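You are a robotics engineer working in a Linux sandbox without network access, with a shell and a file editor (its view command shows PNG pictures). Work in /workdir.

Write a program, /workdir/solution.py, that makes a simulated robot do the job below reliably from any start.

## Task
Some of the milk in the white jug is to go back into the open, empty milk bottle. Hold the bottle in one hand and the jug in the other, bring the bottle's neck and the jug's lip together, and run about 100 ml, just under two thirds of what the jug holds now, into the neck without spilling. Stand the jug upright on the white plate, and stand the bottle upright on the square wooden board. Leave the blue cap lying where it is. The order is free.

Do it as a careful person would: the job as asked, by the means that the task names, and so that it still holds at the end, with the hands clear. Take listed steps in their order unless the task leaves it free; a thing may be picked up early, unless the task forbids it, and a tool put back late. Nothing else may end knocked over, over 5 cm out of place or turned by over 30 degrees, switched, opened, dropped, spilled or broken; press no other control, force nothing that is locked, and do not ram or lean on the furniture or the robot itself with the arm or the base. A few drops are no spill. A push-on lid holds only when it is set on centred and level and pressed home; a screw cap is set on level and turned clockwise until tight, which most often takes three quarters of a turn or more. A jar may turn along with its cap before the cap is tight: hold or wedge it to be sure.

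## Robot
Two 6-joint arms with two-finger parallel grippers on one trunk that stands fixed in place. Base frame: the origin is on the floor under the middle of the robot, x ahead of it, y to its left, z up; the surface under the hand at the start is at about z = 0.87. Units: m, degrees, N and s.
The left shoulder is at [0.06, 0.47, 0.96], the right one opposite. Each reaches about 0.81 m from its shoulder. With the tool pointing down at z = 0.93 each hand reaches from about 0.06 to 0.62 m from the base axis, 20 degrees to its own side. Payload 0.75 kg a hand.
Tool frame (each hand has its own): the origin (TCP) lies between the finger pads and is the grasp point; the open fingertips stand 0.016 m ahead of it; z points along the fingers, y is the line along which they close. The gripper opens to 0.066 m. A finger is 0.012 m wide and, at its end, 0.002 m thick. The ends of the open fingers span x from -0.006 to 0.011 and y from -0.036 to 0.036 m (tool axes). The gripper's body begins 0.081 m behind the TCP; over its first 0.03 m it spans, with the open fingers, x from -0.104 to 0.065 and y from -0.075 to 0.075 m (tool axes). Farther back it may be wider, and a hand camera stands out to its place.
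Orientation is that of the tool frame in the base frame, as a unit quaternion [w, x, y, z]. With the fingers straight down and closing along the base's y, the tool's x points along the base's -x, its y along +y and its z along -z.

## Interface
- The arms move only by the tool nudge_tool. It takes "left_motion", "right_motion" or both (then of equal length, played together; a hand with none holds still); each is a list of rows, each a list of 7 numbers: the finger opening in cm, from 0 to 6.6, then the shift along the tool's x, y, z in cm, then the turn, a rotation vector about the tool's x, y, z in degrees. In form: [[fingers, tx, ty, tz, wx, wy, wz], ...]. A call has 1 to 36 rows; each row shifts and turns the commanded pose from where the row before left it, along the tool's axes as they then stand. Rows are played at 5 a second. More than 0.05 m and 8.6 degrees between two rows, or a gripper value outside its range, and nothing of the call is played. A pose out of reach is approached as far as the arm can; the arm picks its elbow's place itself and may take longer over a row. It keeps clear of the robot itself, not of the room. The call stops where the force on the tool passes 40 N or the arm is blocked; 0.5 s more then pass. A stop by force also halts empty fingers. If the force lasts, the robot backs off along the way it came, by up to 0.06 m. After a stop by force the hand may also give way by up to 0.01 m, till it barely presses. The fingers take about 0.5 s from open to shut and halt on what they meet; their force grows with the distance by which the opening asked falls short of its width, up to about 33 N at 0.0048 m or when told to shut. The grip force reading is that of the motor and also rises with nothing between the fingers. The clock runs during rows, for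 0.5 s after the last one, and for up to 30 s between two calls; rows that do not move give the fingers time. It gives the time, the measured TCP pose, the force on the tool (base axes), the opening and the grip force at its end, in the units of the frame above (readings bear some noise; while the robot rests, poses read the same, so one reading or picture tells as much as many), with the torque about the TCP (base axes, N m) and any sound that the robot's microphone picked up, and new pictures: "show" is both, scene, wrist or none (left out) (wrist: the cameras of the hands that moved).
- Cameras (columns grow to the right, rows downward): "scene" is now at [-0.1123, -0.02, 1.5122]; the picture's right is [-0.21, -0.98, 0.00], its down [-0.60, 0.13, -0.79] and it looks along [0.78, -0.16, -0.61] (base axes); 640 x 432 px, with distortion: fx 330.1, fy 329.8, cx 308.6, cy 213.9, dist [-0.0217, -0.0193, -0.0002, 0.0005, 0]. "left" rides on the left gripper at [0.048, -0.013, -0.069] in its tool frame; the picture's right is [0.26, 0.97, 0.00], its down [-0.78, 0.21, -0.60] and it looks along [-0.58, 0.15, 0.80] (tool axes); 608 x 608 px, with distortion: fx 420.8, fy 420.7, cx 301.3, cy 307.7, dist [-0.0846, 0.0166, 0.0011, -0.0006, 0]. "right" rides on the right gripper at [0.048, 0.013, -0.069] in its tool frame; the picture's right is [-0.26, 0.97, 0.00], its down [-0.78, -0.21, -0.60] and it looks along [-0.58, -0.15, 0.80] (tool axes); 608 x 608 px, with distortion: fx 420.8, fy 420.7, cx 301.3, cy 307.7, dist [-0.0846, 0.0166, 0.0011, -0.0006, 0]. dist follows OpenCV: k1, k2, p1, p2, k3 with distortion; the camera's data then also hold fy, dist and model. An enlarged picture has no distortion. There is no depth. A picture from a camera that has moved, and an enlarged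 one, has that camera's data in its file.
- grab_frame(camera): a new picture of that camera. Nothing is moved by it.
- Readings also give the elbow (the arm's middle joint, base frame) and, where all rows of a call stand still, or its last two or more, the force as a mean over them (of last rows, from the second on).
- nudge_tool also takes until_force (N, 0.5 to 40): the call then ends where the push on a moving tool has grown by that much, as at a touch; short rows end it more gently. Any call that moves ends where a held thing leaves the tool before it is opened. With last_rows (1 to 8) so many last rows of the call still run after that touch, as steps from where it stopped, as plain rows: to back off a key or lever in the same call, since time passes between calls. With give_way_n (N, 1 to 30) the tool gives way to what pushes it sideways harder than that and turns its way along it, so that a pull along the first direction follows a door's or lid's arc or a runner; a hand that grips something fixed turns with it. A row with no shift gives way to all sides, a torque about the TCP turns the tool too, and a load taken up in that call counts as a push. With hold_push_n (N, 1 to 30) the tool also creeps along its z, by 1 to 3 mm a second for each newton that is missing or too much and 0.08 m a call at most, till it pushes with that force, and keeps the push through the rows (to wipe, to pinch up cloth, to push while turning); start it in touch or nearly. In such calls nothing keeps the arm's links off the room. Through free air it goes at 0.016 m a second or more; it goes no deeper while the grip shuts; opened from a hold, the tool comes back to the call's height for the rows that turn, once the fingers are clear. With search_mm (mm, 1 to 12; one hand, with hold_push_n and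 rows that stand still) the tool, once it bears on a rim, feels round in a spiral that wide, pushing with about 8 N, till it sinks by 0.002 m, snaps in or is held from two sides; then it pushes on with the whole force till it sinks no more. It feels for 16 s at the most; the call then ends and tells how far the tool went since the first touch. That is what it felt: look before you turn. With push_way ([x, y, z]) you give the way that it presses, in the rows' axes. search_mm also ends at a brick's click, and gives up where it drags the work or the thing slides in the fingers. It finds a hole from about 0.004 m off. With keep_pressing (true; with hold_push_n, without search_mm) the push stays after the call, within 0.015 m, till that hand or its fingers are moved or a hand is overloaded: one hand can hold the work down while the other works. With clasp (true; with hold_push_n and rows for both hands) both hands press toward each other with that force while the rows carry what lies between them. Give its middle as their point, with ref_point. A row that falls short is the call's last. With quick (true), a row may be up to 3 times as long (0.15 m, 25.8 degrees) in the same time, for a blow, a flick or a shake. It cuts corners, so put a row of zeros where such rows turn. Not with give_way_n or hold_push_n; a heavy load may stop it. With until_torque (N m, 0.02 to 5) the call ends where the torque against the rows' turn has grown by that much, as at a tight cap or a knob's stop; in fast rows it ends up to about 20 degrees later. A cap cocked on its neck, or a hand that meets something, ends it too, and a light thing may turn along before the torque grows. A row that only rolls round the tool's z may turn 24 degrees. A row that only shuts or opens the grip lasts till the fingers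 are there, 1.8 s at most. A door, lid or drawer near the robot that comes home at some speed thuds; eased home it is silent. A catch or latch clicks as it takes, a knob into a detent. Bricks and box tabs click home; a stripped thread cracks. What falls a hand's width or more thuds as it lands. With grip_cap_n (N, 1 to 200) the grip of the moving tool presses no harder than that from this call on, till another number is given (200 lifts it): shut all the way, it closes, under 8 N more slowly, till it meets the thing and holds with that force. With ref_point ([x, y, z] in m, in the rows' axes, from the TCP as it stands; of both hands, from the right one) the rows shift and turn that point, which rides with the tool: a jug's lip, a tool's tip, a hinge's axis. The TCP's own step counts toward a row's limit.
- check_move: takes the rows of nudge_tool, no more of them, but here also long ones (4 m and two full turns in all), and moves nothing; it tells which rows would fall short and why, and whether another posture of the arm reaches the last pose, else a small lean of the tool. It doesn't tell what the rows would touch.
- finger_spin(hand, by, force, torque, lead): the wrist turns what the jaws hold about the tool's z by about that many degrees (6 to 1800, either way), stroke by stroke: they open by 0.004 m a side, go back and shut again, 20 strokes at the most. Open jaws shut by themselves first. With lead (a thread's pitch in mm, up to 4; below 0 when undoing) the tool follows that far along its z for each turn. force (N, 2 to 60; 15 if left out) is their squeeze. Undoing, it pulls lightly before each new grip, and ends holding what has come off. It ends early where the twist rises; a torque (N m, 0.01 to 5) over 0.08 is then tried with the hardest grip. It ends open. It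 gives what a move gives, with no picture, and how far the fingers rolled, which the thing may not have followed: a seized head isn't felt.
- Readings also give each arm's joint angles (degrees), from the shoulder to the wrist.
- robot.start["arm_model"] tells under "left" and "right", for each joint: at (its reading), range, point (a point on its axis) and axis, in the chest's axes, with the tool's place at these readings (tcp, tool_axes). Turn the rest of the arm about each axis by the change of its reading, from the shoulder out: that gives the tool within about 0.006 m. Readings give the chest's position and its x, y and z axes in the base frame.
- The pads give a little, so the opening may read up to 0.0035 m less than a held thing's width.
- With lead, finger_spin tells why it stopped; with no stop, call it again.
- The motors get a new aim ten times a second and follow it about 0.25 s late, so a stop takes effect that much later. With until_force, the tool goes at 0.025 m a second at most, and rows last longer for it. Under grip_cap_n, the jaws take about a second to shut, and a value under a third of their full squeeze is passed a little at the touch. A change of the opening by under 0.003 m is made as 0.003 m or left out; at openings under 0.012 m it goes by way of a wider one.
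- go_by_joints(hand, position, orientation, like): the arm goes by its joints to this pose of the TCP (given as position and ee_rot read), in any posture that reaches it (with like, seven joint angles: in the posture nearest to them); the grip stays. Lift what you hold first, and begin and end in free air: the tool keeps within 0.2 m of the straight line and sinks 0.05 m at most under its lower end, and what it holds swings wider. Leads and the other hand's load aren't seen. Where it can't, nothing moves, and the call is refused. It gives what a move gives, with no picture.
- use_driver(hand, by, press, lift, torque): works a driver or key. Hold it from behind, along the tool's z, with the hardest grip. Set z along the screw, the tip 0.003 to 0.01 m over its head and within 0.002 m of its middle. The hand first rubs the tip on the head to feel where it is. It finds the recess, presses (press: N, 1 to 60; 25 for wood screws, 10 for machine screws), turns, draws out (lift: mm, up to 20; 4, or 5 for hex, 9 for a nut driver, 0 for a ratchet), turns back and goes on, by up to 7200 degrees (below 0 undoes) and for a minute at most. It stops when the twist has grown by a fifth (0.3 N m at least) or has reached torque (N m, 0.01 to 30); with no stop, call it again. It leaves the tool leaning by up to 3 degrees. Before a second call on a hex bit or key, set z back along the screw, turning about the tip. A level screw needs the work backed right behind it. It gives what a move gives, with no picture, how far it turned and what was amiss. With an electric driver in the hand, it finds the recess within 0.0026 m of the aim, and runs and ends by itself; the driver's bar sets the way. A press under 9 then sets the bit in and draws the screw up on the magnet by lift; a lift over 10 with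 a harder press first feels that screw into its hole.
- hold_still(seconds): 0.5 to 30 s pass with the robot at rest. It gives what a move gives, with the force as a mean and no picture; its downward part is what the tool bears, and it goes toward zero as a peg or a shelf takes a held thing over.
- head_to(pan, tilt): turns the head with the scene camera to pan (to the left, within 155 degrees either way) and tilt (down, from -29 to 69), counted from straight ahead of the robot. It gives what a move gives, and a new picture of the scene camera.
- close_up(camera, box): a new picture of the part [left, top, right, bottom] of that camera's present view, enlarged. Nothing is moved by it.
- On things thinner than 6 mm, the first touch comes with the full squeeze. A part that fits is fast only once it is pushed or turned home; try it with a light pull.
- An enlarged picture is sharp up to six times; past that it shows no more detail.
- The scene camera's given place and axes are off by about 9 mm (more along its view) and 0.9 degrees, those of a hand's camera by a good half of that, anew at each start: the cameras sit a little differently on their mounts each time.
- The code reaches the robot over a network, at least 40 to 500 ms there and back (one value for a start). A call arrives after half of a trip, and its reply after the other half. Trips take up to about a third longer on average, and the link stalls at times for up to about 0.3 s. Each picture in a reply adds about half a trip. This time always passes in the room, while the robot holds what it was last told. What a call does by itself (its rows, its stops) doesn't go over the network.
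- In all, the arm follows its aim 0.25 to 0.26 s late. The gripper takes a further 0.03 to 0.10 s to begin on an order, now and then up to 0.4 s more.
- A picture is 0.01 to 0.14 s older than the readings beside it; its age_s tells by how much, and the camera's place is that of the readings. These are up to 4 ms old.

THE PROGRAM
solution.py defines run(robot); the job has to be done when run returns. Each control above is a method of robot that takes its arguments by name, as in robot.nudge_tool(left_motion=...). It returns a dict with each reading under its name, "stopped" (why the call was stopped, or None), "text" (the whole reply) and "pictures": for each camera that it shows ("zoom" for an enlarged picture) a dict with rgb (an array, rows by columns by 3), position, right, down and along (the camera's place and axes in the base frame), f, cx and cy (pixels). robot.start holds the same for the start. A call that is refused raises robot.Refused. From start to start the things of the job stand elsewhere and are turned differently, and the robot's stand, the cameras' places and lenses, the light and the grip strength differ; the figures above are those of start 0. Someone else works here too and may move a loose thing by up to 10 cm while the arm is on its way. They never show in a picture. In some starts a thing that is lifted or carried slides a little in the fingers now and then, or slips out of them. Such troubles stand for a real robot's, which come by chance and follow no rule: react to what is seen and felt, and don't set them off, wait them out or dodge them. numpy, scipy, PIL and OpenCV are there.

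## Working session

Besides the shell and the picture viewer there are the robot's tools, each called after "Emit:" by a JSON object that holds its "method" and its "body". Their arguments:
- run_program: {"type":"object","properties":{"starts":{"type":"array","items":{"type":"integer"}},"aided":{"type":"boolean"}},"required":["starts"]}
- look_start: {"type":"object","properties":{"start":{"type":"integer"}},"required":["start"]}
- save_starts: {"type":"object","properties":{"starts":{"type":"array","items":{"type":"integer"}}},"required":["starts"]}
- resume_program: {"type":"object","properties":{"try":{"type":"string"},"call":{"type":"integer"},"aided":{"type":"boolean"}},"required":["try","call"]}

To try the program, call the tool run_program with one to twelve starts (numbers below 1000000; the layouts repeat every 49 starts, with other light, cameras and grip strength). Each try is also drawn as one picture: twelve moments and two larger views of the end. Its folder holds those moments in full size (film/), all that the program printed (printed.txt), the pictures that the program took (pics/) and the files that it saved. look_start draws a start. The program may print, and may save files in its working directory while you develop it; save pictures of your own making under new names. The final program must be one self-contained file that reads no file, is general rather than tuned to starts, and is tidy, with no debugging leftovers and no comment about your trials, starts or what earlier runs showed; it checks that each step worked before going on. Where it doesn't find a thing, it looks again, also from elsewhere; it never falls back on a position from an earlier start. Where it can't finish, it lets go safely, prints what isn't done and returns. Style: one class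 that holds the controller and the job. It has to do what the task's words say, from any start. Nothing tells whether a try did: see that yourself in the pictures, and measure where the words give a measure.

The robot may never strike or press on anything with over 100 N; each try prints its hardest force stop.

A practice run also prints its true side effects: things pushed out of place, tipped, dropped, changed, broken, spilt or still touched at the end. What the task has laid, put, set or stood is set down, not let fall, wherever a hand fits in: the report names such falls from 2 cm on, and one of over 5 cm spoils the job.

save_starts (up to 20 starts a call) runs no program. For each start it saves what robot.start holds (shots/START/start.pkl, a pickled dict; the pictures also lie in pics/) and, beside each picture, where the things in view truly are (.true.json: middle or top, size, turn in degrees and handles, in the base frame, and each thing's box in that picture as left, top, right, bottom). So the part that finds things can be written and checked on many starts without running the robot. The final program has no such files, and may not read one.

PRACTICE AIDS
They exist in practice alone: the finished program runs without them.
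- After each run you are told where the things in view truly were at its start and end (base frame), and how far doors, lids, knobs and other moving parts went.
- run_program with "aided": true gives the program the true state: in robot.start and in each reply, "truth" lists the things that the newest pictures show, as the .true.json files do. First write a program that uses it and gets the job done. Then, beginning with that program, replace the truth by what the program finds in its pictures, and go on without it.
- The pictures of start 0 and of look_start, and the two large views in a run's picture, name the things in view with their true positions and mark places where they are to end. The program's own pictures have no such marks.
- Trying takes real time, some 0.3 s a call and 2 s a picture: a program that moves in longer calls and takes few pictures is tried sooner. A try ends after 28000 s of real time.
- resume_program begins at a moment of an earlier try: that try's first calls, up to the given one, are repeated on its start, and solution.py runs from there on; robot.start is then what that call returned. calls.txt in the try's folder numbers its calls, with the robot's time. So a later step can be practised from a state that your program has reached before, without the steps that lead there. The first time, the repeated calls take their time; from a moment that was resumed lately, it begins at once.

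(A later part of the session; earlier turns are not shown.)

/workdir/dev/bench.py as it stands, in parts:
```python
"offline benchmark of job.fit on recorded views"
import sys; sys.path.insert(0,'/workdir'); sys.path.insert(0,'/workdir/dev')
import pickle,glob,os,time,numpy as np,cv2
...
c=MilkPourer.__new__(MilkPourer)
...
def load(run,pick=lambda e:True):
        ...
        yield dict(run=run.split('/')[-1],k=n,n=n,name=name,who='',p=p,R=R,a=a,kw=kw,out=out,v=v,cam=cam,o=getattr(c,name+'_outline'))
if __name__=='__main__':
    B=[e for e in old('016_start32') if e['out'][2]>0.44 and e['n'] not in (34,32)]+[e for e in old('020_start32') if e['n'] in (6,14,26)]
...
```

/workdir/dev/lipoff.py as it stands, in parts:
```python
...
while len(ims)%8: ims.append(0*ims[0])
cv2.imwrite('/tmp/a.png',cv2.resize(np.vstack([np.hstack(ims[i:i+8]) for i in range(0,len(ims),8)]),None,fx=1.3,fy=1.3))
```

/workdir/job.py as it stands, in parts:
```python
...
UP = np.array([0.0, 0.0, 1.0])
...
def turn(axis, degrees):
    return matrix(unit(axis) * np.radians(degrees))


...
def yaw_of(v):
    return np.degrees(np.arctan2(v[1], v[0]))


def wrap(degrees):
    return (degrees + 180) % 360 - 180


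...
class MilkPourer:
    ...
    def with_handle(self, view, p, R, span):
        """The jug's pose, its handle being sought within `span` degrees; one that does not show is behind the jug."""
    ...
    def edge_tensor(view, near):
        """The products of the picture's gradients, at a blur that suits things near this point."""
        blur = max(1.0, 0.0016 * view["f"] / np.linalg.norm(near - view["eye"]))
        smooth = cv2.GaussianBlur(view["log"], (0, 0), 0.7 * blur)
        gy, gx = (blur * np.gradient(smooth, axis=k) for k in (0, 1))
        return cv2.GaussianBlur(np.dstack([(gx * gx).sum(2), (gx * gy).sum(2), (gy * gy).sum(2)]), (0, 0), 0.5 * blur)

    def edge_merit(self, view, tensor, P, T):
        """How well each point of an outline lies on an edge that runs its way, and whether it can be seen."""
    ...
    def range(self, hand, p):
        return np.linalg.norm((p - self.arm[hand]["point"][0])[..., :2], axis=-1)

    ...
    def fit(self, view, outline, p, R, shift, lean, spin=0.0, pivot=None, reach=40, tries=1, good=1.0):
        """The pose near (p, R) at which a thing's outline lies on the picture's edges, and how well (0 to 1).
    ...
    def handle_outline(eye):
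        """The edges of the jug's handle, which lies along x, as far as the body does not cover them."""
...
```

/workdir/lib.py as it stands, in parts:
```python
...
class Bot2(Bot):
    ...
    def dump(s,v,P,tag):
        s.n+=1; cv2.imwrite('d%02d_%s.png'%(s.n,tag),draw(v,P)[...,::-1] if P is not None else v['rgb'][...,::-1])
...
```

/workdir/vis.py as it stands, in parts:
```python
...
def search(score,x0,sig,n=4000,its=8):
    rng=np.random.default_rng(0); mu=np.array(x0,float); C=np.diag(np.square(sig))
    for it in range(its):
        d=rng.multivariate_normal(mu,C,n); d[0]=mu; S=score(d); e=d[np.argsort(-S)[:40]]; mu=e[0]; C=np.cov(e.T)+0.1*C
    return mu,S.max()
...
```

Emit:
{"method": "run_program", "body": {"starts": [141,142,143], "aided": true}}

```text
start 141: the program ran to its end; ended at 224 s after 191 calls; force stops 0; side effects: none; picture: runs/040_start141/film.png
truly, at the start (base frame, m): milk bottle middle [0.487, -0.006, 0.991], turned 102.0 degrees; plastic water jug middle [0.403, -0.187, 0.935], turned 66.0 degrees; side plate middle [0.628, -0.22, 0.88], turned 90.0 degrees; veneered panel middle [0.455, 0.186, 0.879], turned 96.0 degrees; dish cloth middle [0.432, -0.518, 0.871], its own corners [[0.526, -0.617, 0.871], [0.532, -0.429, 0.871], [0.344, -0.422, 0.871], [0.338, -0.61, 0.871]], 100% lying open; sandwich press switch middle [0.579, 0.44, 0.898], turned to -7.0 degrees (shut -7.0, open 7.0); packet of digestives middle [0.619, -0.53, 0.903], turned -100.0 degrees; sandwich press plate middle [0.693, 0.55, 0.963], turned to -0.0 degrees (shut 0.0, open 100.0)
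truly, at the end (base frame, m): milk bottle middle [0.452, 0.186, 1.009], turned 86.0 degrees; plastic water jug middle [0.634, -0.236, 0.941], turned -68.0 degrees; side plate middle [0.628, -0.22, 0.88], turned 90.0 degrees; veneered panel middle [0.455, 0.186, 0.879], turned 96.0 degrees; dish cloth middle [0.432, -0.518, 0.871], its own corners [[0.526, -0.617, 0.871], [0.532, -0.429, 0.871], [0.344, -0.422, 0.871], [0.338, -0.61, 0.871]], 100% lying open; sandwich press switch middle [0.579, 0.44, 0.898], turned to -7.0 degrees (shut -7.0, open 7.0); packet of digestives middle [0.619, -0.53, 0.903], turned -100.0 degrees; sandwich press plate middle [0.693, 0.55, 0.963], turned to -0.0 degrees (shut 0.0, open 100.0)
truly, parts that move: sandwich press switch turns from -7 (shut) to 7 (open) degrees: -7 at the start, -7 to -7 on the way, -7 at the end; sandwich press plate turns from 0 (shut) to 100 (open) degrees: -0 at the start, -0 to -0 on the way, -0 at the end; radio volume knob turns from 0 (shut) to 270 (open) degrees: 0 at the start, 0 to 0 on the way, 0 at the end; radio tuning knob turns from 0 (shut) to 270 (open) degrees: 0 at the start, 0 to 0 on the way, 0 at the end; kitchen scale tare button slides from 0 (shut) to 2 (open) mm: -0 at the start, -0 to -0 on the way, -0 at the end
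Trouble: the jug has been moved
Trouble: the bottle has been moved
Poured 97 of 165 ml.
The bottle stands 6 mm from the middle of the board.
The jug stands 1 mm from the middle of the plate.
The job is done.

start 142: the program ran to its end; ended at 283 s after 206 calls; force stops 0; side effects: none; picture: runs/040_start142/film.png
truly, at the start (base frame, m): milk bottle middle [0.501, -0.004, 0.991], turned 89.0 degrees; plastic water jug middle [0.434, -0.289, 0.935], turned 43.0 degrees; side plate middle [0.704, -0.113, 0.88], turned 92.0 degrees; veneered panel middle [0.547, 0.222, 0.879], turned 178.0 degrees; dish cloth middle [0.432, -0.518, 0.871], its own corners [[0.526, -0.617, 0.871], [0.532, -0.429, 0.871], [0.344, -0.422, 0.871], [0.338, -0.61, 0.871]], 100% lying open; sandwich press switch middle [0.579, 0.44, 0.898], turned to -7.0 degrees (shut -7.0, open 7.0); packet of digestives middle [0.619, -0.53, 0.903], turned -100.0 degrees; sandwich press plate middle [0.693, 0.55, 0.963], turned to -0.0 degrees (shut 0.0, open 100.0)
truly, at the end (base frame, m): milk bottle middle [0.545, 0.222, 1.009], turned 109.0 degrees; plastic water jug middle [0.714, -0.125, 0.941], turned -50.0 degrees; side plate middle [0.704, -0.113, 0.88], turned 92.0 degrees; veneered panel middle [0.547, 0.222, 0.879], turned 177.0 degrees; dish cloth middle [0.432, -0.518, 0.871], its own corners [[0.526, -0.617, 0.871], [0.532, -0.429, 0.871], [0.344, -0.422, 0.871], [0.338, -0.61, 0.871]], 100% lying open; sandwich press switch middle [0.579, 0.44, 0.898], turned to -7.0 degrees (shut -7.0, open 7.0); packet of digestives middle [0.619, -0.53, 0.903], turned -100.0 degrees
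truly, parts that move: sandwich press switch turns from -7 (shut) to 7 (open) degrees: -7 at the start, -7 to -7 on the way, -7 at the end; sandwich press plate turns from 0 (shut) to 100 (open) degrees: -0 at the start, -0 to -0 on the way, -0 at the end; radio volume knob turns from 0 (shut) to 270 (open) degrees: 0 at the start, 0 to 0 on the way, 0 at the end; radio tuning knob turns from 0 (shut) to 270 (open) degrees: 0 at the start, 0 to 0 on the way, 0 at the end; kitchen scale tare button slides from 0 (shut) to 2 (open) mm: -0 at the start, -0 to -0 on the way, -0 at the end
Trouble: the jug has been moved
Trouble: the bottle has been moved
Trouble: the left hand's camera does not see what it expects
Poured 94 of 164 ml.
The bottle stands 5 mm from the middle of the board.
The jug stands 2 mm from the middle of the plate.
The job is done.

start 143: the program ran to its end; ended at 385 s after 259 calls; force stops 0; side effects: none; picture: runs/040_start143/film.png
truly, at the start (base frame, m): milk bottle middle [0.523, 0.151, 0.991], turned -167.0 degrees; plastic water jug middle [0.435, -0.15, 0.935], turned -54.0 degrees; side plate middle [0.688, -0.088, 0.88], turned 85.0 degrees; veneered panel middle [0.534, 0.368, 0.879], turned 86.0 degrees; dish cloth middle [0.482, -0.518, 0.871], its own corners [[0.576, -0.617, 0.871], [0.582, -0.429, 0.871], [0.394, -0.422, 0.871], [0.388, -0.61, 0.871]], 100% lying open; sandwich press switch middle [0.629, 0.44, 0.898], turned to -7.0 degrees (shut -7.0, open 7.0)
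truly, at the end (base frame, m): milk bottle middle [0.523, 0.151, 0.991], turned -167.0 degrees; plastic water jug middle [0.412, -0.166, 0.935], turned -7.0 degrees; side plate middle [0.688, -0.088, 0.88], turned 85.0 degrees; veneered panel middle [0.534, 0.368, 0.879], turned 86.0 degrees; dish cloth middle [0.482, -0.518, 0.871], its own corners [[0.576, -0.617, 0.871], [0.582, -0.429, 0.871], [0.394, -0.422, 0.871], [0.388, -0.61, 0.871]], 100% lying open; sandwich press switch middle [0.629, 0.44, 0.898], turned to -7.0 degrees (shut -7.0, open 7.0)
truly, parts that move: sandwich press switch turns from -7 (shut) to 7 (open) degrees: -7 at the start, -7 to -7 on the way, -7 at the end; kitchen scale tare button slides from 0 (shut) to 2 (open) mm: -0 at the start, -0 to -0 on the way, -0 at the end
Trouble: the jug has been moved
Trouble: the fingers have missed the jug's rim
   ! STOP 32 stopped in row 5 (right hand): the held thing left the tool; the commanded pose is now the measured one
Trouble: the right hand was stopped: stopped in row 5 (right hand): the held thing left the tool; the commanded pose is now the measured one
Trouble: the jug's handle will not come round
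Trouble: the jug's handle will not come round
Trouble: the jug's handle will not come round
Not done: pour the milk; stand the bottle on the board; stand the jug on the plate
```

```bash
cd /workdir; awk '$1>=9 && $1<=75' runs/040_start143/trace.txt | grep -v "colour\|withdraw\|put_back\|jug_aside\|EXC pour\|EXC take" | cut -c1-165 | sed 's/ F \[.*//' | head -90
```

```text
 10   1.6   fit5 spot body 0.64 [ 0.4256 -0.1259  1.0001] d [-3.   0.   0.1] tilt 0.0 yaw 167 T [0.435, -0.15, 0.935] -54.0 0
 10   1.6   fit6 with_handle jug 0.58 [ 0.4255 -0.1259  1.0002] d [-0.  0.  0.] tilt 0.0 yaw 168 T [0.435, -0.15, 0.935] -54.0 0
 10   1.6 turn_jug
 11   7.8     mv r 15 [ 0.4508 -0.2304  1.0822] [ 32  22  55   0 104  -3] w 0.066
 11   7.8 find jug
 13   7.8   fit7 spot body 0.09 [ 0.4703 -0.175   1.0121] d [ 8.7  2.9 11.9] tilt 1.3 yaw 163 T [0.435, -0.15, 0.935] -54.0 0
 14   7.8   fit8 spot body 0.64 [ 0.4255 -0.1259  1.0001] d [-2.5  2.1  0.1] tilt 0.0 yaw 167 T [0.435, -0.15, 0.935] -54.0 0
 14   7.8   fit9 with_handle jug 0.58 [ 0.4255 -0.1259  1.0001] d [-0.  0.  0.] tilt 0.0 yaw 173 T [0.435, -0.15, 0.935] -54.0 0
 14   7.8   EXC turn_jug the jug has been moved
 15  10.2     mv r 5 [ 0.4524 -0.2286  1.1357] [ 32  30  30  -1 121  -3] w 0.066
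 16  14.4     mv r 18 [ 0.296  -0.4677  1.1644] [  0 -21  91   0 109   0] w 0.066
 16  14.4 pour
 16  14.4 take_jug
 16  14.4 find jug
 18  14.4   fit10 spot body 0.64 [ 0.4255 -0.1259  1.0002] d [-0. -0.  0.] tilt 0.0 yaw 167 T [0.435, -0.15, 0.935] -54.0 0
 18  14.4   fit11 with_handle jug 0.58 [ 0.4255 -0.1259  1.0002] d [-0.  0.  0.] tilt 0.0 yaw 173 T [0.435, -0.15, 0.935] -54.0 0
 18  14.4 turn_jug
 19  18.2     mv r 14 [ 0.3935 -0.1911  1.0648] [39 -3 97  1 58 -4] w 0.066
 19  18.2 find jug
 21  18.2   fit12 spot body 0.62 [ 0.4255 -0.1259  1.0002] d [-0. -0.  0.] tilt 0.0 yaw 167 T [0.435, -0.15, 0.935] -54.0 0
 21  18.2   fit13 with_handle jug 0.57 [ 0.4255 -0.1259  1.0002] d [-0.  0.  0.] tilt 0.0 yaw 174 T [0.435, -0.15, 0.935] -54.0 0
 22  18.2   fit14 seek body 0.60 [ 0.4237 -0.1387  1.0003] d [-5.1 -3.8  5.9] tilt 1.1 yaw 173 T [0.435, -0.15, 0.935] -54.0 0
 22  18.2   fit15 with_handle jug 0.59 [ 0.4237 -0.1387  1.0003] d [-0. -0.  0.] tilt 1.1 yaw -146 T [0.435, -0.15, 0.935] -54.0 0
 22  18.2   learn jug miss [ 2. 13. -0.] 1.1 ->  [ 0.  1. -1.] [ 0.4  0.1 -0.1  0.6 -0.8 -0.5] [ 2.  5. -1.]
 23  20.3     mv r 3 [ 0.443  -0.1796  1.0264] [35  5 94  3 54 -9] w 0.0399
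 24  21.1     mv r 1 [ 0.4439 -0.176   1.0296] [35  5 93  4 54 -9] w 0.0399
 25  21.1   fit16 sight body 0.57 [ 0.4254 -0.1254  1.0007] d [ 0.2  1.1 -0.2] tilt 0.2 yaw 173 T [0.435, -0.15, 0.935] -54.0 0
 25  21.1   learn jug miss [ 0. -0. -0.] 0.2 ->  [ 0. -0. -0.] [ 0.3  0.2 -0.1  0.6 -0.8 -0.7] [ 2.  5. -1.]
 26  22.6     mv r 4 [ 0.4601 -0.1663  0.9973] [35  9 95  4 48 -9] w 0.0406
 27  23.4     mv r 1 [ 0.4617 -0.166   0.997 ] [35 10 94  3 48 -9] w 0.0406
 28  24.1     mv r 1 [ 0.4556 -0.1565  0.9735] [36 13 94  4 48 -8] w 0.0403
 29  25.1     mv r 2 [ 0.4569 -0.1592  0.9792] [36 12 94  4 48 -9] w 0.0403
 30  26.7     mv r 5 [ 0.456  -0.1597  0.9786] [36 12 94  4 49 -9] w 0.033
 30  26.7   EXC turn_jug the fingers have missed the jug's rim
 31  28.0     mv r 4 [ 0.4557 -0.1598  0.9785] [36 12 94  4 49 -9] w 0.034
 32  30.1    ! STOP stopped in row 5 (right hand): the held thing left the tool; the commanded pose is now the measured one
 32  30.1     mv r 5 [ 0.4374 -0.178   1.0241] [36  6 93  4 56 -9] w 0.031
 33  31.6     mv r 5 [ 0.4181 -0.1968  1.0747] [35  0 91  4 65 -9] w 0.031
 34  33.2     mv r 5 [ 0.4182 -0.1954  1.2119] [35  8 53  3 96 -7] w 0.031
 35  36.4     mv r 13 [ 0.3056 -0.4625  1.169 ] [ -1 -20  89   1 109  -1] w 0.066
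 35  36.4 pour
 35  36.4 take_jug
 35  36.4 find jug
 37  36.4   fit17 spot body 0.60 [ 0.4006 -0.132   1.0002] d [-6.9 -0.1  0. ] tilt 0.0 yaw 166 T [0.412, -0.154, 0.935] -44.0 0
 37  36.4   fit18 with_handle jug 0.54 [ 0.4006 -0.132   1.0002] d [-0.  0.  0.] tilt 0.0 yaw 167 T [0.412, -0.154, 0.935] -44.0 0
 37  36.4 turn_jug
 38  40.4     mv r 15 [ 0.3984 -0.1582  1.0789] [ 42  21  57  -1 104  -2] w 0.066
 38  40.4 find jug
 40  40.4   fit19 spot body 0.59 [ 0.4004 -0.1318  1.0003] d [-0.2  0.2  0.1] tilt 0.0 yaw 166 T [0.412, -0.154, 0.935] -44.0 0
 40  40.4   fit20 with_handle jug 0.53 [ 0.4004 -0.1318  1.0003] d [-0. -0. -0.] tilt 0.0 yaw 167 T [0.412, -0.154, 0.935] -44.0 0
 41  40.4   fit21 seek body 0.55 [ 0.3995 -0.1314  1.0004] d [-0.9  0.4  0.1] tilt 0.5 yaw 169 T [0.412, -0.154, 0.935] -44.0 0
 41  40.4   fit22 with_handle jug 0.54 [ 0.3995 -0.1314  1.0004] d [-0.  0. -0.] tilt 0.5 yaw 129 T [0.412, -0.154, 0.935] -44.0 0
 41  40.4   learn jug miss [ 1. -0. -0.] 0.5 ->  [ 0. -0.  0.] [ 0.4  0.1 -0.1  0.3 -0.9 -0.1] [ 2.  5. -1.]
 42  42.5     mv r 3 [ 0.435  -0.1641  1.0336] [38 25 60 -1 97 -6] w 0.0399
 43  42.5   fit23 sight body 0.57 [ 0.4005 -0.1307  1.0001] d [ 0.4  1.1 -0.1] tilt 0.6 yaw 167 T [0.412, -0.154, 0.935] -44.0 0
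 43  42.5   learn jug miss [-0. -1.  0.] 0.6 ->  [-0. -1.  0.] [ 0.5  0.1 -0.1  0.3 -1.  -0. ] [ 1.  5. -2.]
 44  44.2     mv r 4 [ 0.4358 -0.1649  0.9987] [38 24 68  0 88 -6] w 0.0399
 45  44.9     mv r 1 [ 0.4357 -0.1657  0.9946] [39 24 69 -1 88 -6] w 0.0403
 46  45.8     mv r 1 [ 0.4384 -0.1713  0.9928] [38 24 69 -1 88 -6] w 0.0406
 47  46.6     mv r 1 [ 0.4401 -0.1704  0.9925] [38 24 69 -1 87 -6] w 0.0409
 48  48.1     mv r 5 [ 0.4357 -0.1651  0.9954] [38 24 69  0 87 -6] w 0.0036
 49  49.3     mv r 3 [ 0.4299 -0.1648  1.0079] [38 24 66  0 92 -6] w 0.0036
 50  50.3     mv r 2 [ 0.4225 -0.1823  1.0076] [37 20 72  0 90 -7] w 0.0036
 51  55.6     mv r 24 [ 0.3368 -0.144   1.0015] [ 49  15  81  -1  89 145] w 0.0036
 52  56.6     mv r 2 [ 0.3413 -0.1453  0.999 ] [ 48  13  84  -1  84 146] w 0.0036
 53  58.1     mv r 4 [ 0.3406 -0.145   0.9999] [ 49  13  84  -1  84 146] w 0.0317
 54  59.8     mv r 5 [ 0.3377 -0.1444  1.0494] [ 49  13  75   0  94 146] w 0.0317
 55  64.5     mv r 21 [ 0.2995 -0.4622  1.165 ] [ -1 -21  91   1 109  -1] w 0.0657
 55  64.5 find jug
 57  64.5   fit24 spot body 0.58 [ 0.3886 -0.1464  1.    ] d [-1.3  2.5 -0.1] tilt 0.0 yaw 163 T [0.368, -0.155, 0.935] 179.0 0
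 57  64.5   fit25 with_handle jug 0.59 [ 0.3886 -0.1464  1.    ] d [-0.1  0.   0.1] tilt 0.0 yaw 180 T [0.368, -0.155, 0.935] 179.0 0
 57  64.5 turn_jug
 58  68.5     mv r 15 [ 0.387  -0.1731  1.0812] [ 42  17  63  -1 102  -3] w 0.0657
 58  68.5 find jug
 60  68.5   fit26 spot body 0.59 [ 0.3886 -0.1465  1.    ] d [-2.9 -0.1 -0. ] tilt 0.0 yaw 164 T [0.368, -0.155, 0.935] 179.0 0
 60  68.5   fit27 with_handle jug 0.59 [ 0.3886 -0.1465  1.0001] d [-0.1  0.   0.1] tilt 0.0 yaw 180 T [0.368, -0.155, 0.935] 179.0 0
 61  68.5   fit28 seek body 0.57 [ 0.3889 -0.1466  0.9999] d [-1.6 -1.3 -1.1] tilt 0.2 yaw -179 T [0.368, -0.155, 0.935] 179.0 0
 61  68.5   fit29 with_handle jug 0.58 [ 0.3889 -0.1466  1.    ] d [ 0. -0.  0.] tilt 0.2 yaw 180 T [0.368, -0.155, 0.935] 179.0 0
 61  68.5   learn jug miss [-0.  0.  0.] 0.2 ->  [-0.  0.  0.] [ 0.5  0.1 -0.1  0.2 -1.   0. ] [ 1.  5. -2.]
 62  70.8     mv r 4 [ 0.422  -0.1785  1.0321] [38 21 66  0 94 -6] w 0.0396
 63  70.8   fit30 sight body 0.58 [ 0.3883 -0.1455  0.9999] d [-0.5  1.1 -0.1] tilt 0.3 yaw 180 T [0.368, -0.155, 0.935] 179.0 0
 63  70.8   learn jug miss [ 0. -1.  0.] 0.3 ->  [ 0. -1.  0.] [ 0.5  0.1 -0.1  0.3 -1.1 -0.1] [ 1.  5. -2.]
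 64  72.4     mv r 4 [ 0.423  -0.1815  0.9905] [38 20 75  0 86 -6] w 0.0396
 65  73.2     mv r 1 [ 0.4215 -0.1796  0.9871] [38 21 75  0 85 -6] w 0.0396
 66  74.8     mv r 5 [ 0.4212 -0.1791  0.9869] [38 21 75  0 85 -6] w 0.004
 67  76.0     mv r 3 [ 0.418  -0.1821  1.0124] [38 20 72  0 90 -6] w 0.004
 68  76.7     mv r 1 [ 0.4237 -0.1824  1.0116] [38 20 71  0 90 -6] w 0.004
 69  82.9     mv r 28 [ 0.3646 -0.1098  1.006 ] [  49   22   69   -1   90 -162] w 0.004
 70  84.2     mv r 4 [ 0.3627 -0.1096  0.9885] [  49   22   74    0   86 -162] w 0.004
 71  85.6     mv r 4 [ 0.3626 -0.1104  0.9889] [  49   21   74    0   86 -162] w 0.0317
```

View /workdir/runs/040_start143/film.png

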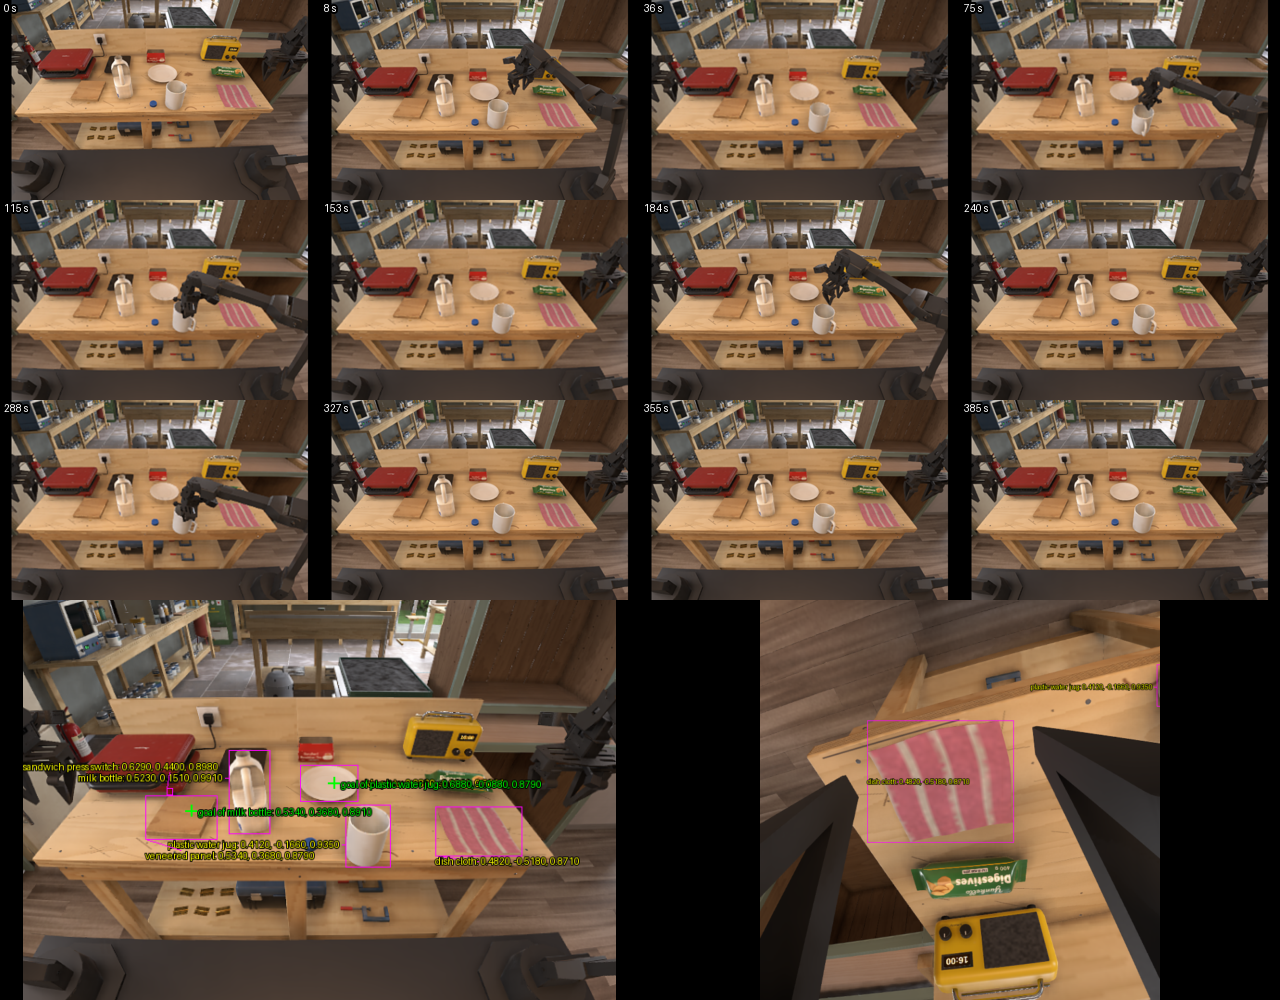

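```bash
cd /workdir; cat > dev/handle.py <<'E'
import sys; sys.path.insert(0,'/workdir/dev')
from bench import *
def merits(v,p,R,yaws):
    tensor=c.edge_tensor(v,p); out=[]
    for yaw in yaws:
        Q=R@turn(UP,yaw-yaw_of(R[:,0])); P,T=c.handle_outline(Q.T@(v['eye']-p))
        m,s=c.edge_merit(v,tensor,p+P@Q.T,T@Q.T) if len(P) else (np.zeros(0),np.zeros(0,bool))
        out.append((int(s.sum()),float(m.sum()/max(s.sum(),1))))
    return out
if __name__=='__main__':
    ims=[]
    for e in load('040_start143',lambda e:e['k'] in(6,15,22,25,29)):
        yaws=np.arange(-180,180,8); M=merits(e['v'],e['p'],e['R'],yaws)
        print(e['k'],' '.join('%d:%d/%.2f'%(y,*m) for y,m in zip(yaws,M) if m[1]>0.25 or m[0]==0))
        im=e['v']['rgb'][...,::-1]; ims.append(cv2.resize(im,None,fx=340/im.shape[0],fy=340/im.shape[0]))
    cv2.imwrite('/tmp/a.png',np.hstack(ims[:4]))
E
python3 dev/handle.py
```

```text
6 -52:4/0.57 -36:0/0.00 -28:0/0.00 -20:0/0.00 -12:0/0.00 -4:0/0.00 4:0/0.00 12:0/0.00 28:12/0.34 164:32/0.43 172:32/0.45
15 -60:48/0.34 -52:46/0.55 -4:0/0.00 4:0/0.00 12:0/0.00 20:0/0.00 28:0/0.00 36:0/0.00 44:0/0.00 52:0/0.00 60:0/0.00 68:0/0.00 76:0/0.00 84:0/0.00 92:0/0.00 148:29/0.25
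22 -44:14/0.45 -36:9/0.26 28:0/0.00 36:0/0.00 44:0/0.00 52:0/0.00 60:0/0.00 84:0/0.00 92:0/0.00 100:0/0.00 108:0/0.00 116:4/0.33
25 -180:38/0.82 -172:40/0.47 -44:0/0.00 -36:0/0.00 -28:0/0.00 -20:0/0.00 -12:0/0.00 -4:0/0.00 4:0/0.00 12:0/0.00 156:38/0.32 164:38/0.59 172:38/0.62
29 -180:21/0.91 -172:19/0.65 -116:22/0.28 -108:22/0.48 -92:22/0.34 44:0/0.00 76:2/0.38 84:0/0.00 92:0/0.00 100:0/0.00 108:0/0.00 172:24/0.54
```

View /tmp/a.png

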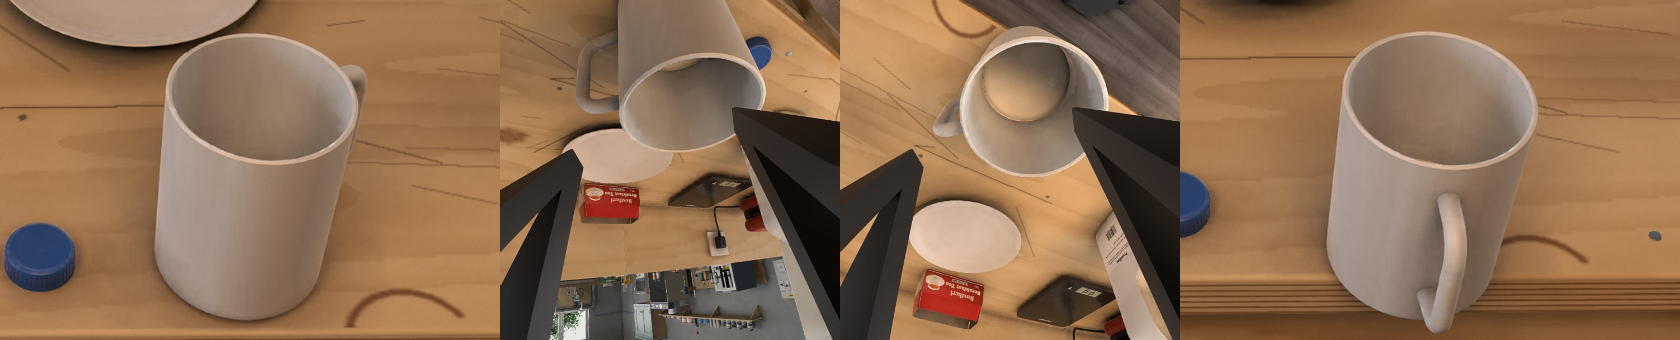

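```bash
cd /workdir; cat > dev/handle2.py <<'E'
import sys,re; sys.path.insert(0,'/workdir/dev')
from bench import *
from multiprocessing import Pool
def one(d):
    T={}
    for l in open(d+'/trace.txt'):
        m=re.search(r'fit(\d+) with_handle.*\] (\S+) (\S+)$',l)
        if m: T[int(m[1])]=float(m[2])
    out=[]; prev=None
    try: E=list(load(d,lambda e:e['who']=='with_handle' and e['k'] in T))
    except Exception as x: return []
    for e in E:
        v,p,R=e['v'],e['p'],e['R']; key=(e['cam'],round(T[e['k']]/3),tuple(np.round(v['eye'],2)))
        if key==prev: continue
        prev=key; yaws=np.arange(-180,180,2); tensor=c.edge_tensor(v,p); M=[]
        for yaw in yaws:
            Q=R@turn(UP,yaw-yaw_of(R[:,0])); P,Tt=c.handle_outline(Q.T@(v['eye']-p))
            m,s=c.edge_merit(v,tensor,p+P@Q.T,Tt@Q.T) if len(P) else (np.zeros(0),np.zeros(0,bool))
            M.append(m[s])
        out.append(dict(run=e['run'],k=e['k'],cam=e['cam'],true=T[e['k']],M=M,away=yaw_of(p-v['eye']),got=yaw_of(e['out'][1][:,0]),eye=v['eye']))
    return out
if __name__=='__main__':
    D=sorted(glob.glob('/workdir/runs/02[5-7]_*')+glob.glob('/workdir/runs/03[0-25]_*')+glob.glob('/workdir/runs/040_*'))
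    with Pool(4) as P: B=sum(P.map(one,D),[])
    pickle.dump(B,open('/workdir/dev/handles.pkl','wb')); print(len(B))
E
time python3 dev/handle2.py; cat > dev/handle3.py <<'E'
import pickle,numpy as np,sys
sys.path.insert(0,'/workdir'); from job import wrap
B=pickle.load(open('/workdir/dev/handles.pkl','rb')); yaws=np.arange(-180,180,2)
for cam in('zoom','right'):
  for off,pen,pw in((.35,2,1),(.45,1,1),(.5,1,1),(.55,.5,1),(.25,1,2),(.3,.5,2),(.15,1,3),(.2,.5,3)):
    bad=[];n=0;hid=[]
    for b in B:
        if b['cam']!=cam: continue
        n+=1; m=np.array([(x**pw-off).sum()-pen*(len(x)>0) for x in b['M']])-np.abs(wrap(yaws-b['away']))/200; k=m.argmax(); e=wrap(yaws[k]-b['true'])
        if len(b['M'][k])==0: hid.append(abs(int(e)))
        elif abs(e)>10: bad.append('%s/%d:%d(%.1f)'%(b['run'].replace('_start','_'),b['k'],e,m[k]))
    print(cam,n,off,pen,pw,'hidden',len(hid),sorted(hid)[-6:],'bad',len(bad),bad[:5])
E
python3 dev/handle3.py; python3 - <<'E'
import json,glob,numpy as np
o=[]
for s in range(49):
    T={}
    for f in glob.glob('/workdir/shots/%d/pics/*.true.json'%s):
        j=json.load(open(f)); j=j if isinstance(j,list) else j.get('things',j)
        for t in j: T[t['name']]=t
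    if 'dish cloth' not in T: continue
    e=T['dish cloth']['centre'][0]-0.14; j=T['plastic water jug']; a=np.array(j['centre'][:2])-0.0184*np.array([np.cos(np.radians(j['yaw'])),np.sin(np.radians(j['yaw']))])
    o.append((e,a[0],a[0]-e,T['veneered panel']['centre'][0]-e,T['milk bottle']['centre'][0]-e,np.hypot(a[0]-.06,a[1]+.47)))
o=np.array(o); print(len(o),o.min(0).round(3),o.max(0).round(3))
E
```

```text
244
zoom 155 0.35 2 1 hidden 79 [37, 38, 38, 38, 38, 38] bad 10 ['026_9/55:76(2.7)', '035_136/126:77(1.8)', '040_143/1:-138(2.2)', '040_143/6:-138(2.2)', '040_143/18:-150(3.1)']
zoom 155 0.45 1 1 hidden 84 [37, 38, 38, 38, 38, 38] bad 3 ['026_9/55:76(2.5)', '035_136/126:77(1.6)', '040_143/18:-150(0.3)']
zoom 155 0.5 1 1 hidden 86 [38, 38, 38, 38, 38, 40] bad 2 ['026_9/55:76(1.9)', '035_136/126:77(1.0)']
zoom 155 0.55 0.5 1 hidden 79 [37, 38, 38, 38, 38, 38] bad 2 ['026_9/55:76(1.8)', '035_136/126:77(0.9)']
zoom 155 0.25 1 2 hidden 74 [37, 38, 38, 38, 38, 38] bad 8 ['026_5/53:58(1.0)', '026_9/55:76(4.0)', '031_11/13:34(0.2)', '031_11/166:60(1.1)', '031_6/171:159(1.0)']
zoom 155 0.3 0.5 2 hidden 74 [37, 38, 38, 38, 38, 38] bad 7 ['026_5/53:58(0.9)', '026_9/55:76(3.9)', '031_11/13:34(0.1)', '031_11/166:60(0.8)', '031_13/167:56(0.0)']
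zoom 155 0.15 1 3 hidden 42 [22, 23, 25, 27, 30, 30] bad 41 ['026_21/60:149(0.9)', '026_31/16:32(0.1)', '026_47/53:-111(0.6)', '026_5/53:160(2.1)', '026_9/55:76(4.5)']
zoom 155 0.2 0.5 3 hidden 62 [36, 37, 38, 38, 38, 38] bad 20 ['026_31/16:32(0.0)', '026_5/53:58(1.5)', '026_9/55:76(4.4)', '030_12/137:158(0.0)', '030_9/124:-177(0.8)']
right 89 0.35 2 1 hidden 19 [45, 54, 55, 55, 60, 78] bad 2 ['032_73/10:-176(0.4)', '040_143/36:-95(0.5)']
right 89 0.45 1 1 hidden 20 [52, 55, 55, 60, 77, 78] bad 1 ['040_143/69:116(0.6)']
right 89 0.5 1 1 hidden 21 [55, 55, 60, 77, 78, 88] bad 2 ['040_143/69:116(0.4)', '040_143/83:115(-0.1)']
right 89 0.55 0.5 1 hidden 21 [55, 55, 60, 77, 78, 88] bad 2 ['040_143/69:116(0.7)', '040_143/83:115(0.3)']
right 89 0.25 1 2 hidden 15 [35, 35, 39, 39, 60, 78] bad 6 ['032_73/10:178(2.2)', '040_143/36:-91(1.8)', '040_143/50:-99(1.5)', '040_143/69:-102(1.4)', '040_143/83:-97(1.7)']
right 89 0.3 0.5 2 hidden 15 [35, 35, 39, 39, 60, 78] bad 5 ['032_73/10:-176(1.4)', '040_143/36:-91(1.2)', '040_143/50:-99(0.9)', '040_143/69:116(1.4)', '040_143/97:-97(1.0)']
right 89 0.15 1 3 hidden 15 [35, 35, 39, 39, 60, 78] bad 6 ['032_73/10:156(3.9)', '040_143/36:-91(3.2)', '040_143/50:-99(2.9)', '040_143/69:-102(2.5)', '040_143/83:-97(3.1)']
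right 89 0.2 0.5 3 hidden 13 [22, 32, 35, 35, 60, 78] bad 6 ['032_73/10:178(3.0)', '040_143/36:-91(2.6)', '040_143/50:-99(2.3)', '040_143/69:-102(1.9)', '040_143/83:-97(2.5)']
49 [0.242 0.32  0.069 0.097 0.083 0.3  ] [0.342 0.488 0.229 0.255 0.351 0.594]
real	0m13.522s
user	0m23.618s
sys	0m1.050s
```

```bash
cd /workdir; cat > dev/handle4.py <<'E'
import pickle,numpy as np,sys
from scipy.ndimage import maximum_filter1d
sys.path.insert(0,'/workdir'); from job import wrap
B=pickle.load(open('/workdir/dev/handles.pkl','rb')); yaws=np.arange(-180,180,2)
for off,pen in((.35,1),(.4,1),(.45,1),(.5,1),(.5,0.5)):
    bad=[];n=0;hid=[];marg=[]
    for b in B:
        m=np.array([(x-off).sum()-pen*(len(x)>0) for x in b['M']])
        if b['cam']=='zoom': H=m-np.abs(wrap(yaws-b['away']))/200; continue
        m=m+maximum_filter1d(H,9,mode='wrap'); n+=1; k=m.argmax(); e=wrap(yaws[k]-b['true']); near=np.abs(wrap(yaws-b['true']))<16
        marg.append(m[near].max()-m[~near].max())
        if abs(e)>8: bad.append('%s/%d:%d(%.1f,%d)'%(b['run'].replace('_start','_'),b['k'],e,m[k],len(b['M'][k])))
    print(n,off,pen,'bad',len(bad),bad[:9],np.sort(marg)[:12].round(1))
for cam in('zoom','right'):
    pk=[max((x.mean() for x,y in zip(b['M'],yaws) if abs(wrap(y-b['true']))<7 and len(x)>8),default=np.nan) for b in B if b['cam']==cam]
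    print(cam,np.sort(pk)[:14].round(2),np.nanmedian(pk))
E
python3 dev/handle4.py
```

```text
89 0.35 1 bad 3 ['027_12/30:78(-0.2,0)', '030_12/30:50(-0.0,0)', '031_7/10:-9(22.3,0)'] [-1.7 -1.4  0.   1.1  1.3  2.5  3.   3.2  3.5  3.8  4.2  5.8]
89 0.4 1 bad 3 ['027_12/30:78(-0.2,0)', '030_12/30:50(-0.0,0)', '031_7/10:-9(19.9,0)'] [-2.3 -2.   0.   1.   1.2  2.2  2.6  2.6  3.3  3.6  3.9  6.3]
89 0.45 1 bad 3 ['027_12/30:78(-0.2,0)', '030_12/30:50(-0.0,0)', '031_7/10:-9(17.5,0)'] [-2.8 -2.5  0.   0.9  1.2  1.9  2.   2.3  3.   3.3  3.7  6.4]
89 0.5 1 bad 4 ['027_12/30:78(-0.2,0)', '030_12/14:9(-1.8,1)', '030_12/30:50(-0.0,0)', '031_7/10:-9(15.1,0)'] [-3.4 -3.1  0.   0.9  1.2  1.4  1.6  1.9  2.8  3.1  3.4  5.5]
89 0.5 0.5 bad 4 ['027_12/30:78(-0.2,0)', '030_12/14:9(-0.8,1)', '030_12/30:50(-0.0,0)', '031_7/10:-9(15.6,0)'] [-2.6 -2.5  0.   1.4  1.4  1.6  1.6  1.9  2.8  3.1  3.4  5.7]
zoom [0.   0.01 0.01 0.02 0.02 0.03 0.04 0.04 0.04 0.06 0.07 0.09 0.09 0.09] 0.7686792943822706
right [0.29 0.31 0.45 0.53 0.53 0.53 0.55 0.57 0.59 0.61 0.63 0.65 0.66 0.67] 0.7526282252162851
```

```bash
cd /workdir; grep -h "with_handle" runs/030_start12/trace.txt | cut -c1-150 | head -8; python3 - <<'E'
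import sys; sys.path.insert(0,'/workdir/dev')
from bench import *
ims=[]
for r,ks in (('030_start12',(14,27,30)),('027_start12',(30,))):
  for e in load(r,lambda e:e['k'] in ks):
    im=e['v']['rgb'][...,::-1]; ims.append(cv2.resize(im,None,fx=330/im.shape[0],fy=330/im.shape[0]))
cv2.imwrite('/tmp/a.png',np.hstack(ims))
E
```

```text
  2   1.8   fit1 with_handle jug 0.64 [ 0.3641 -0.3991  1.012 ] d [-0.  0.  0.] tilt 0.4 yaw -40 T [0.378, -0.4, 0.935] -3.0 0
 10   1.8   fit6 with_handle jug 0.63 [ 0.3693 -0.4037  1.    ] d [ 0.  0. -0.] tilt 0.0 yaw -40 T [0.378, -0.4, 0.935] -3.0 0
 14  10.6   fit8 with_handle jug 0.64 [ 0.3692 -0.4037  1.    ] d [-0. -0. -0.] tilt 0.0 yaw -40 T [0.378, -0.4, 0.935] -3.0 0
 15  10.6   fit10 with_handle jug 0.58 [ 0.3632 -0.4041  1.0054] d [ 0.  0. -0.] tilt 0.9 yaw -5 T [0.378, -0.4, 0.935] -3.0 0
 21  21.4   fit12 with_handle jug 0.63 [ 0.3694 -0.4037  1.    ] d [ 0. -0. -0.] tilt 0.0 yaw -40 T [0.378, -0.4, 0.935] -3.0 0
 22  21.4   fit14 with_handle jug 0.56 [ 0.3692 -0.3986  1.0032] d [-0. -0.  0.] tilt 0.9 yaw 37 T [0.378, -0.4, 0.935] -3.0 0
 35  41.6   fit17 with_handle jug 0.64 [ 0.3693 -0.3984  1.0001] d [ 0. -0. -0.] tilt 0.0 yaw -39 T [0.363, -0.412, 0.935] -78.0 0
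 39  47.1   fit19 with_handle jug 0.65 [ 0.3693 -0.3984  1.0001] d [-0.  0.  0.] tilt 0.0 yaw -40 T [0.363, -0.412, 0.935] -78.0 0
```

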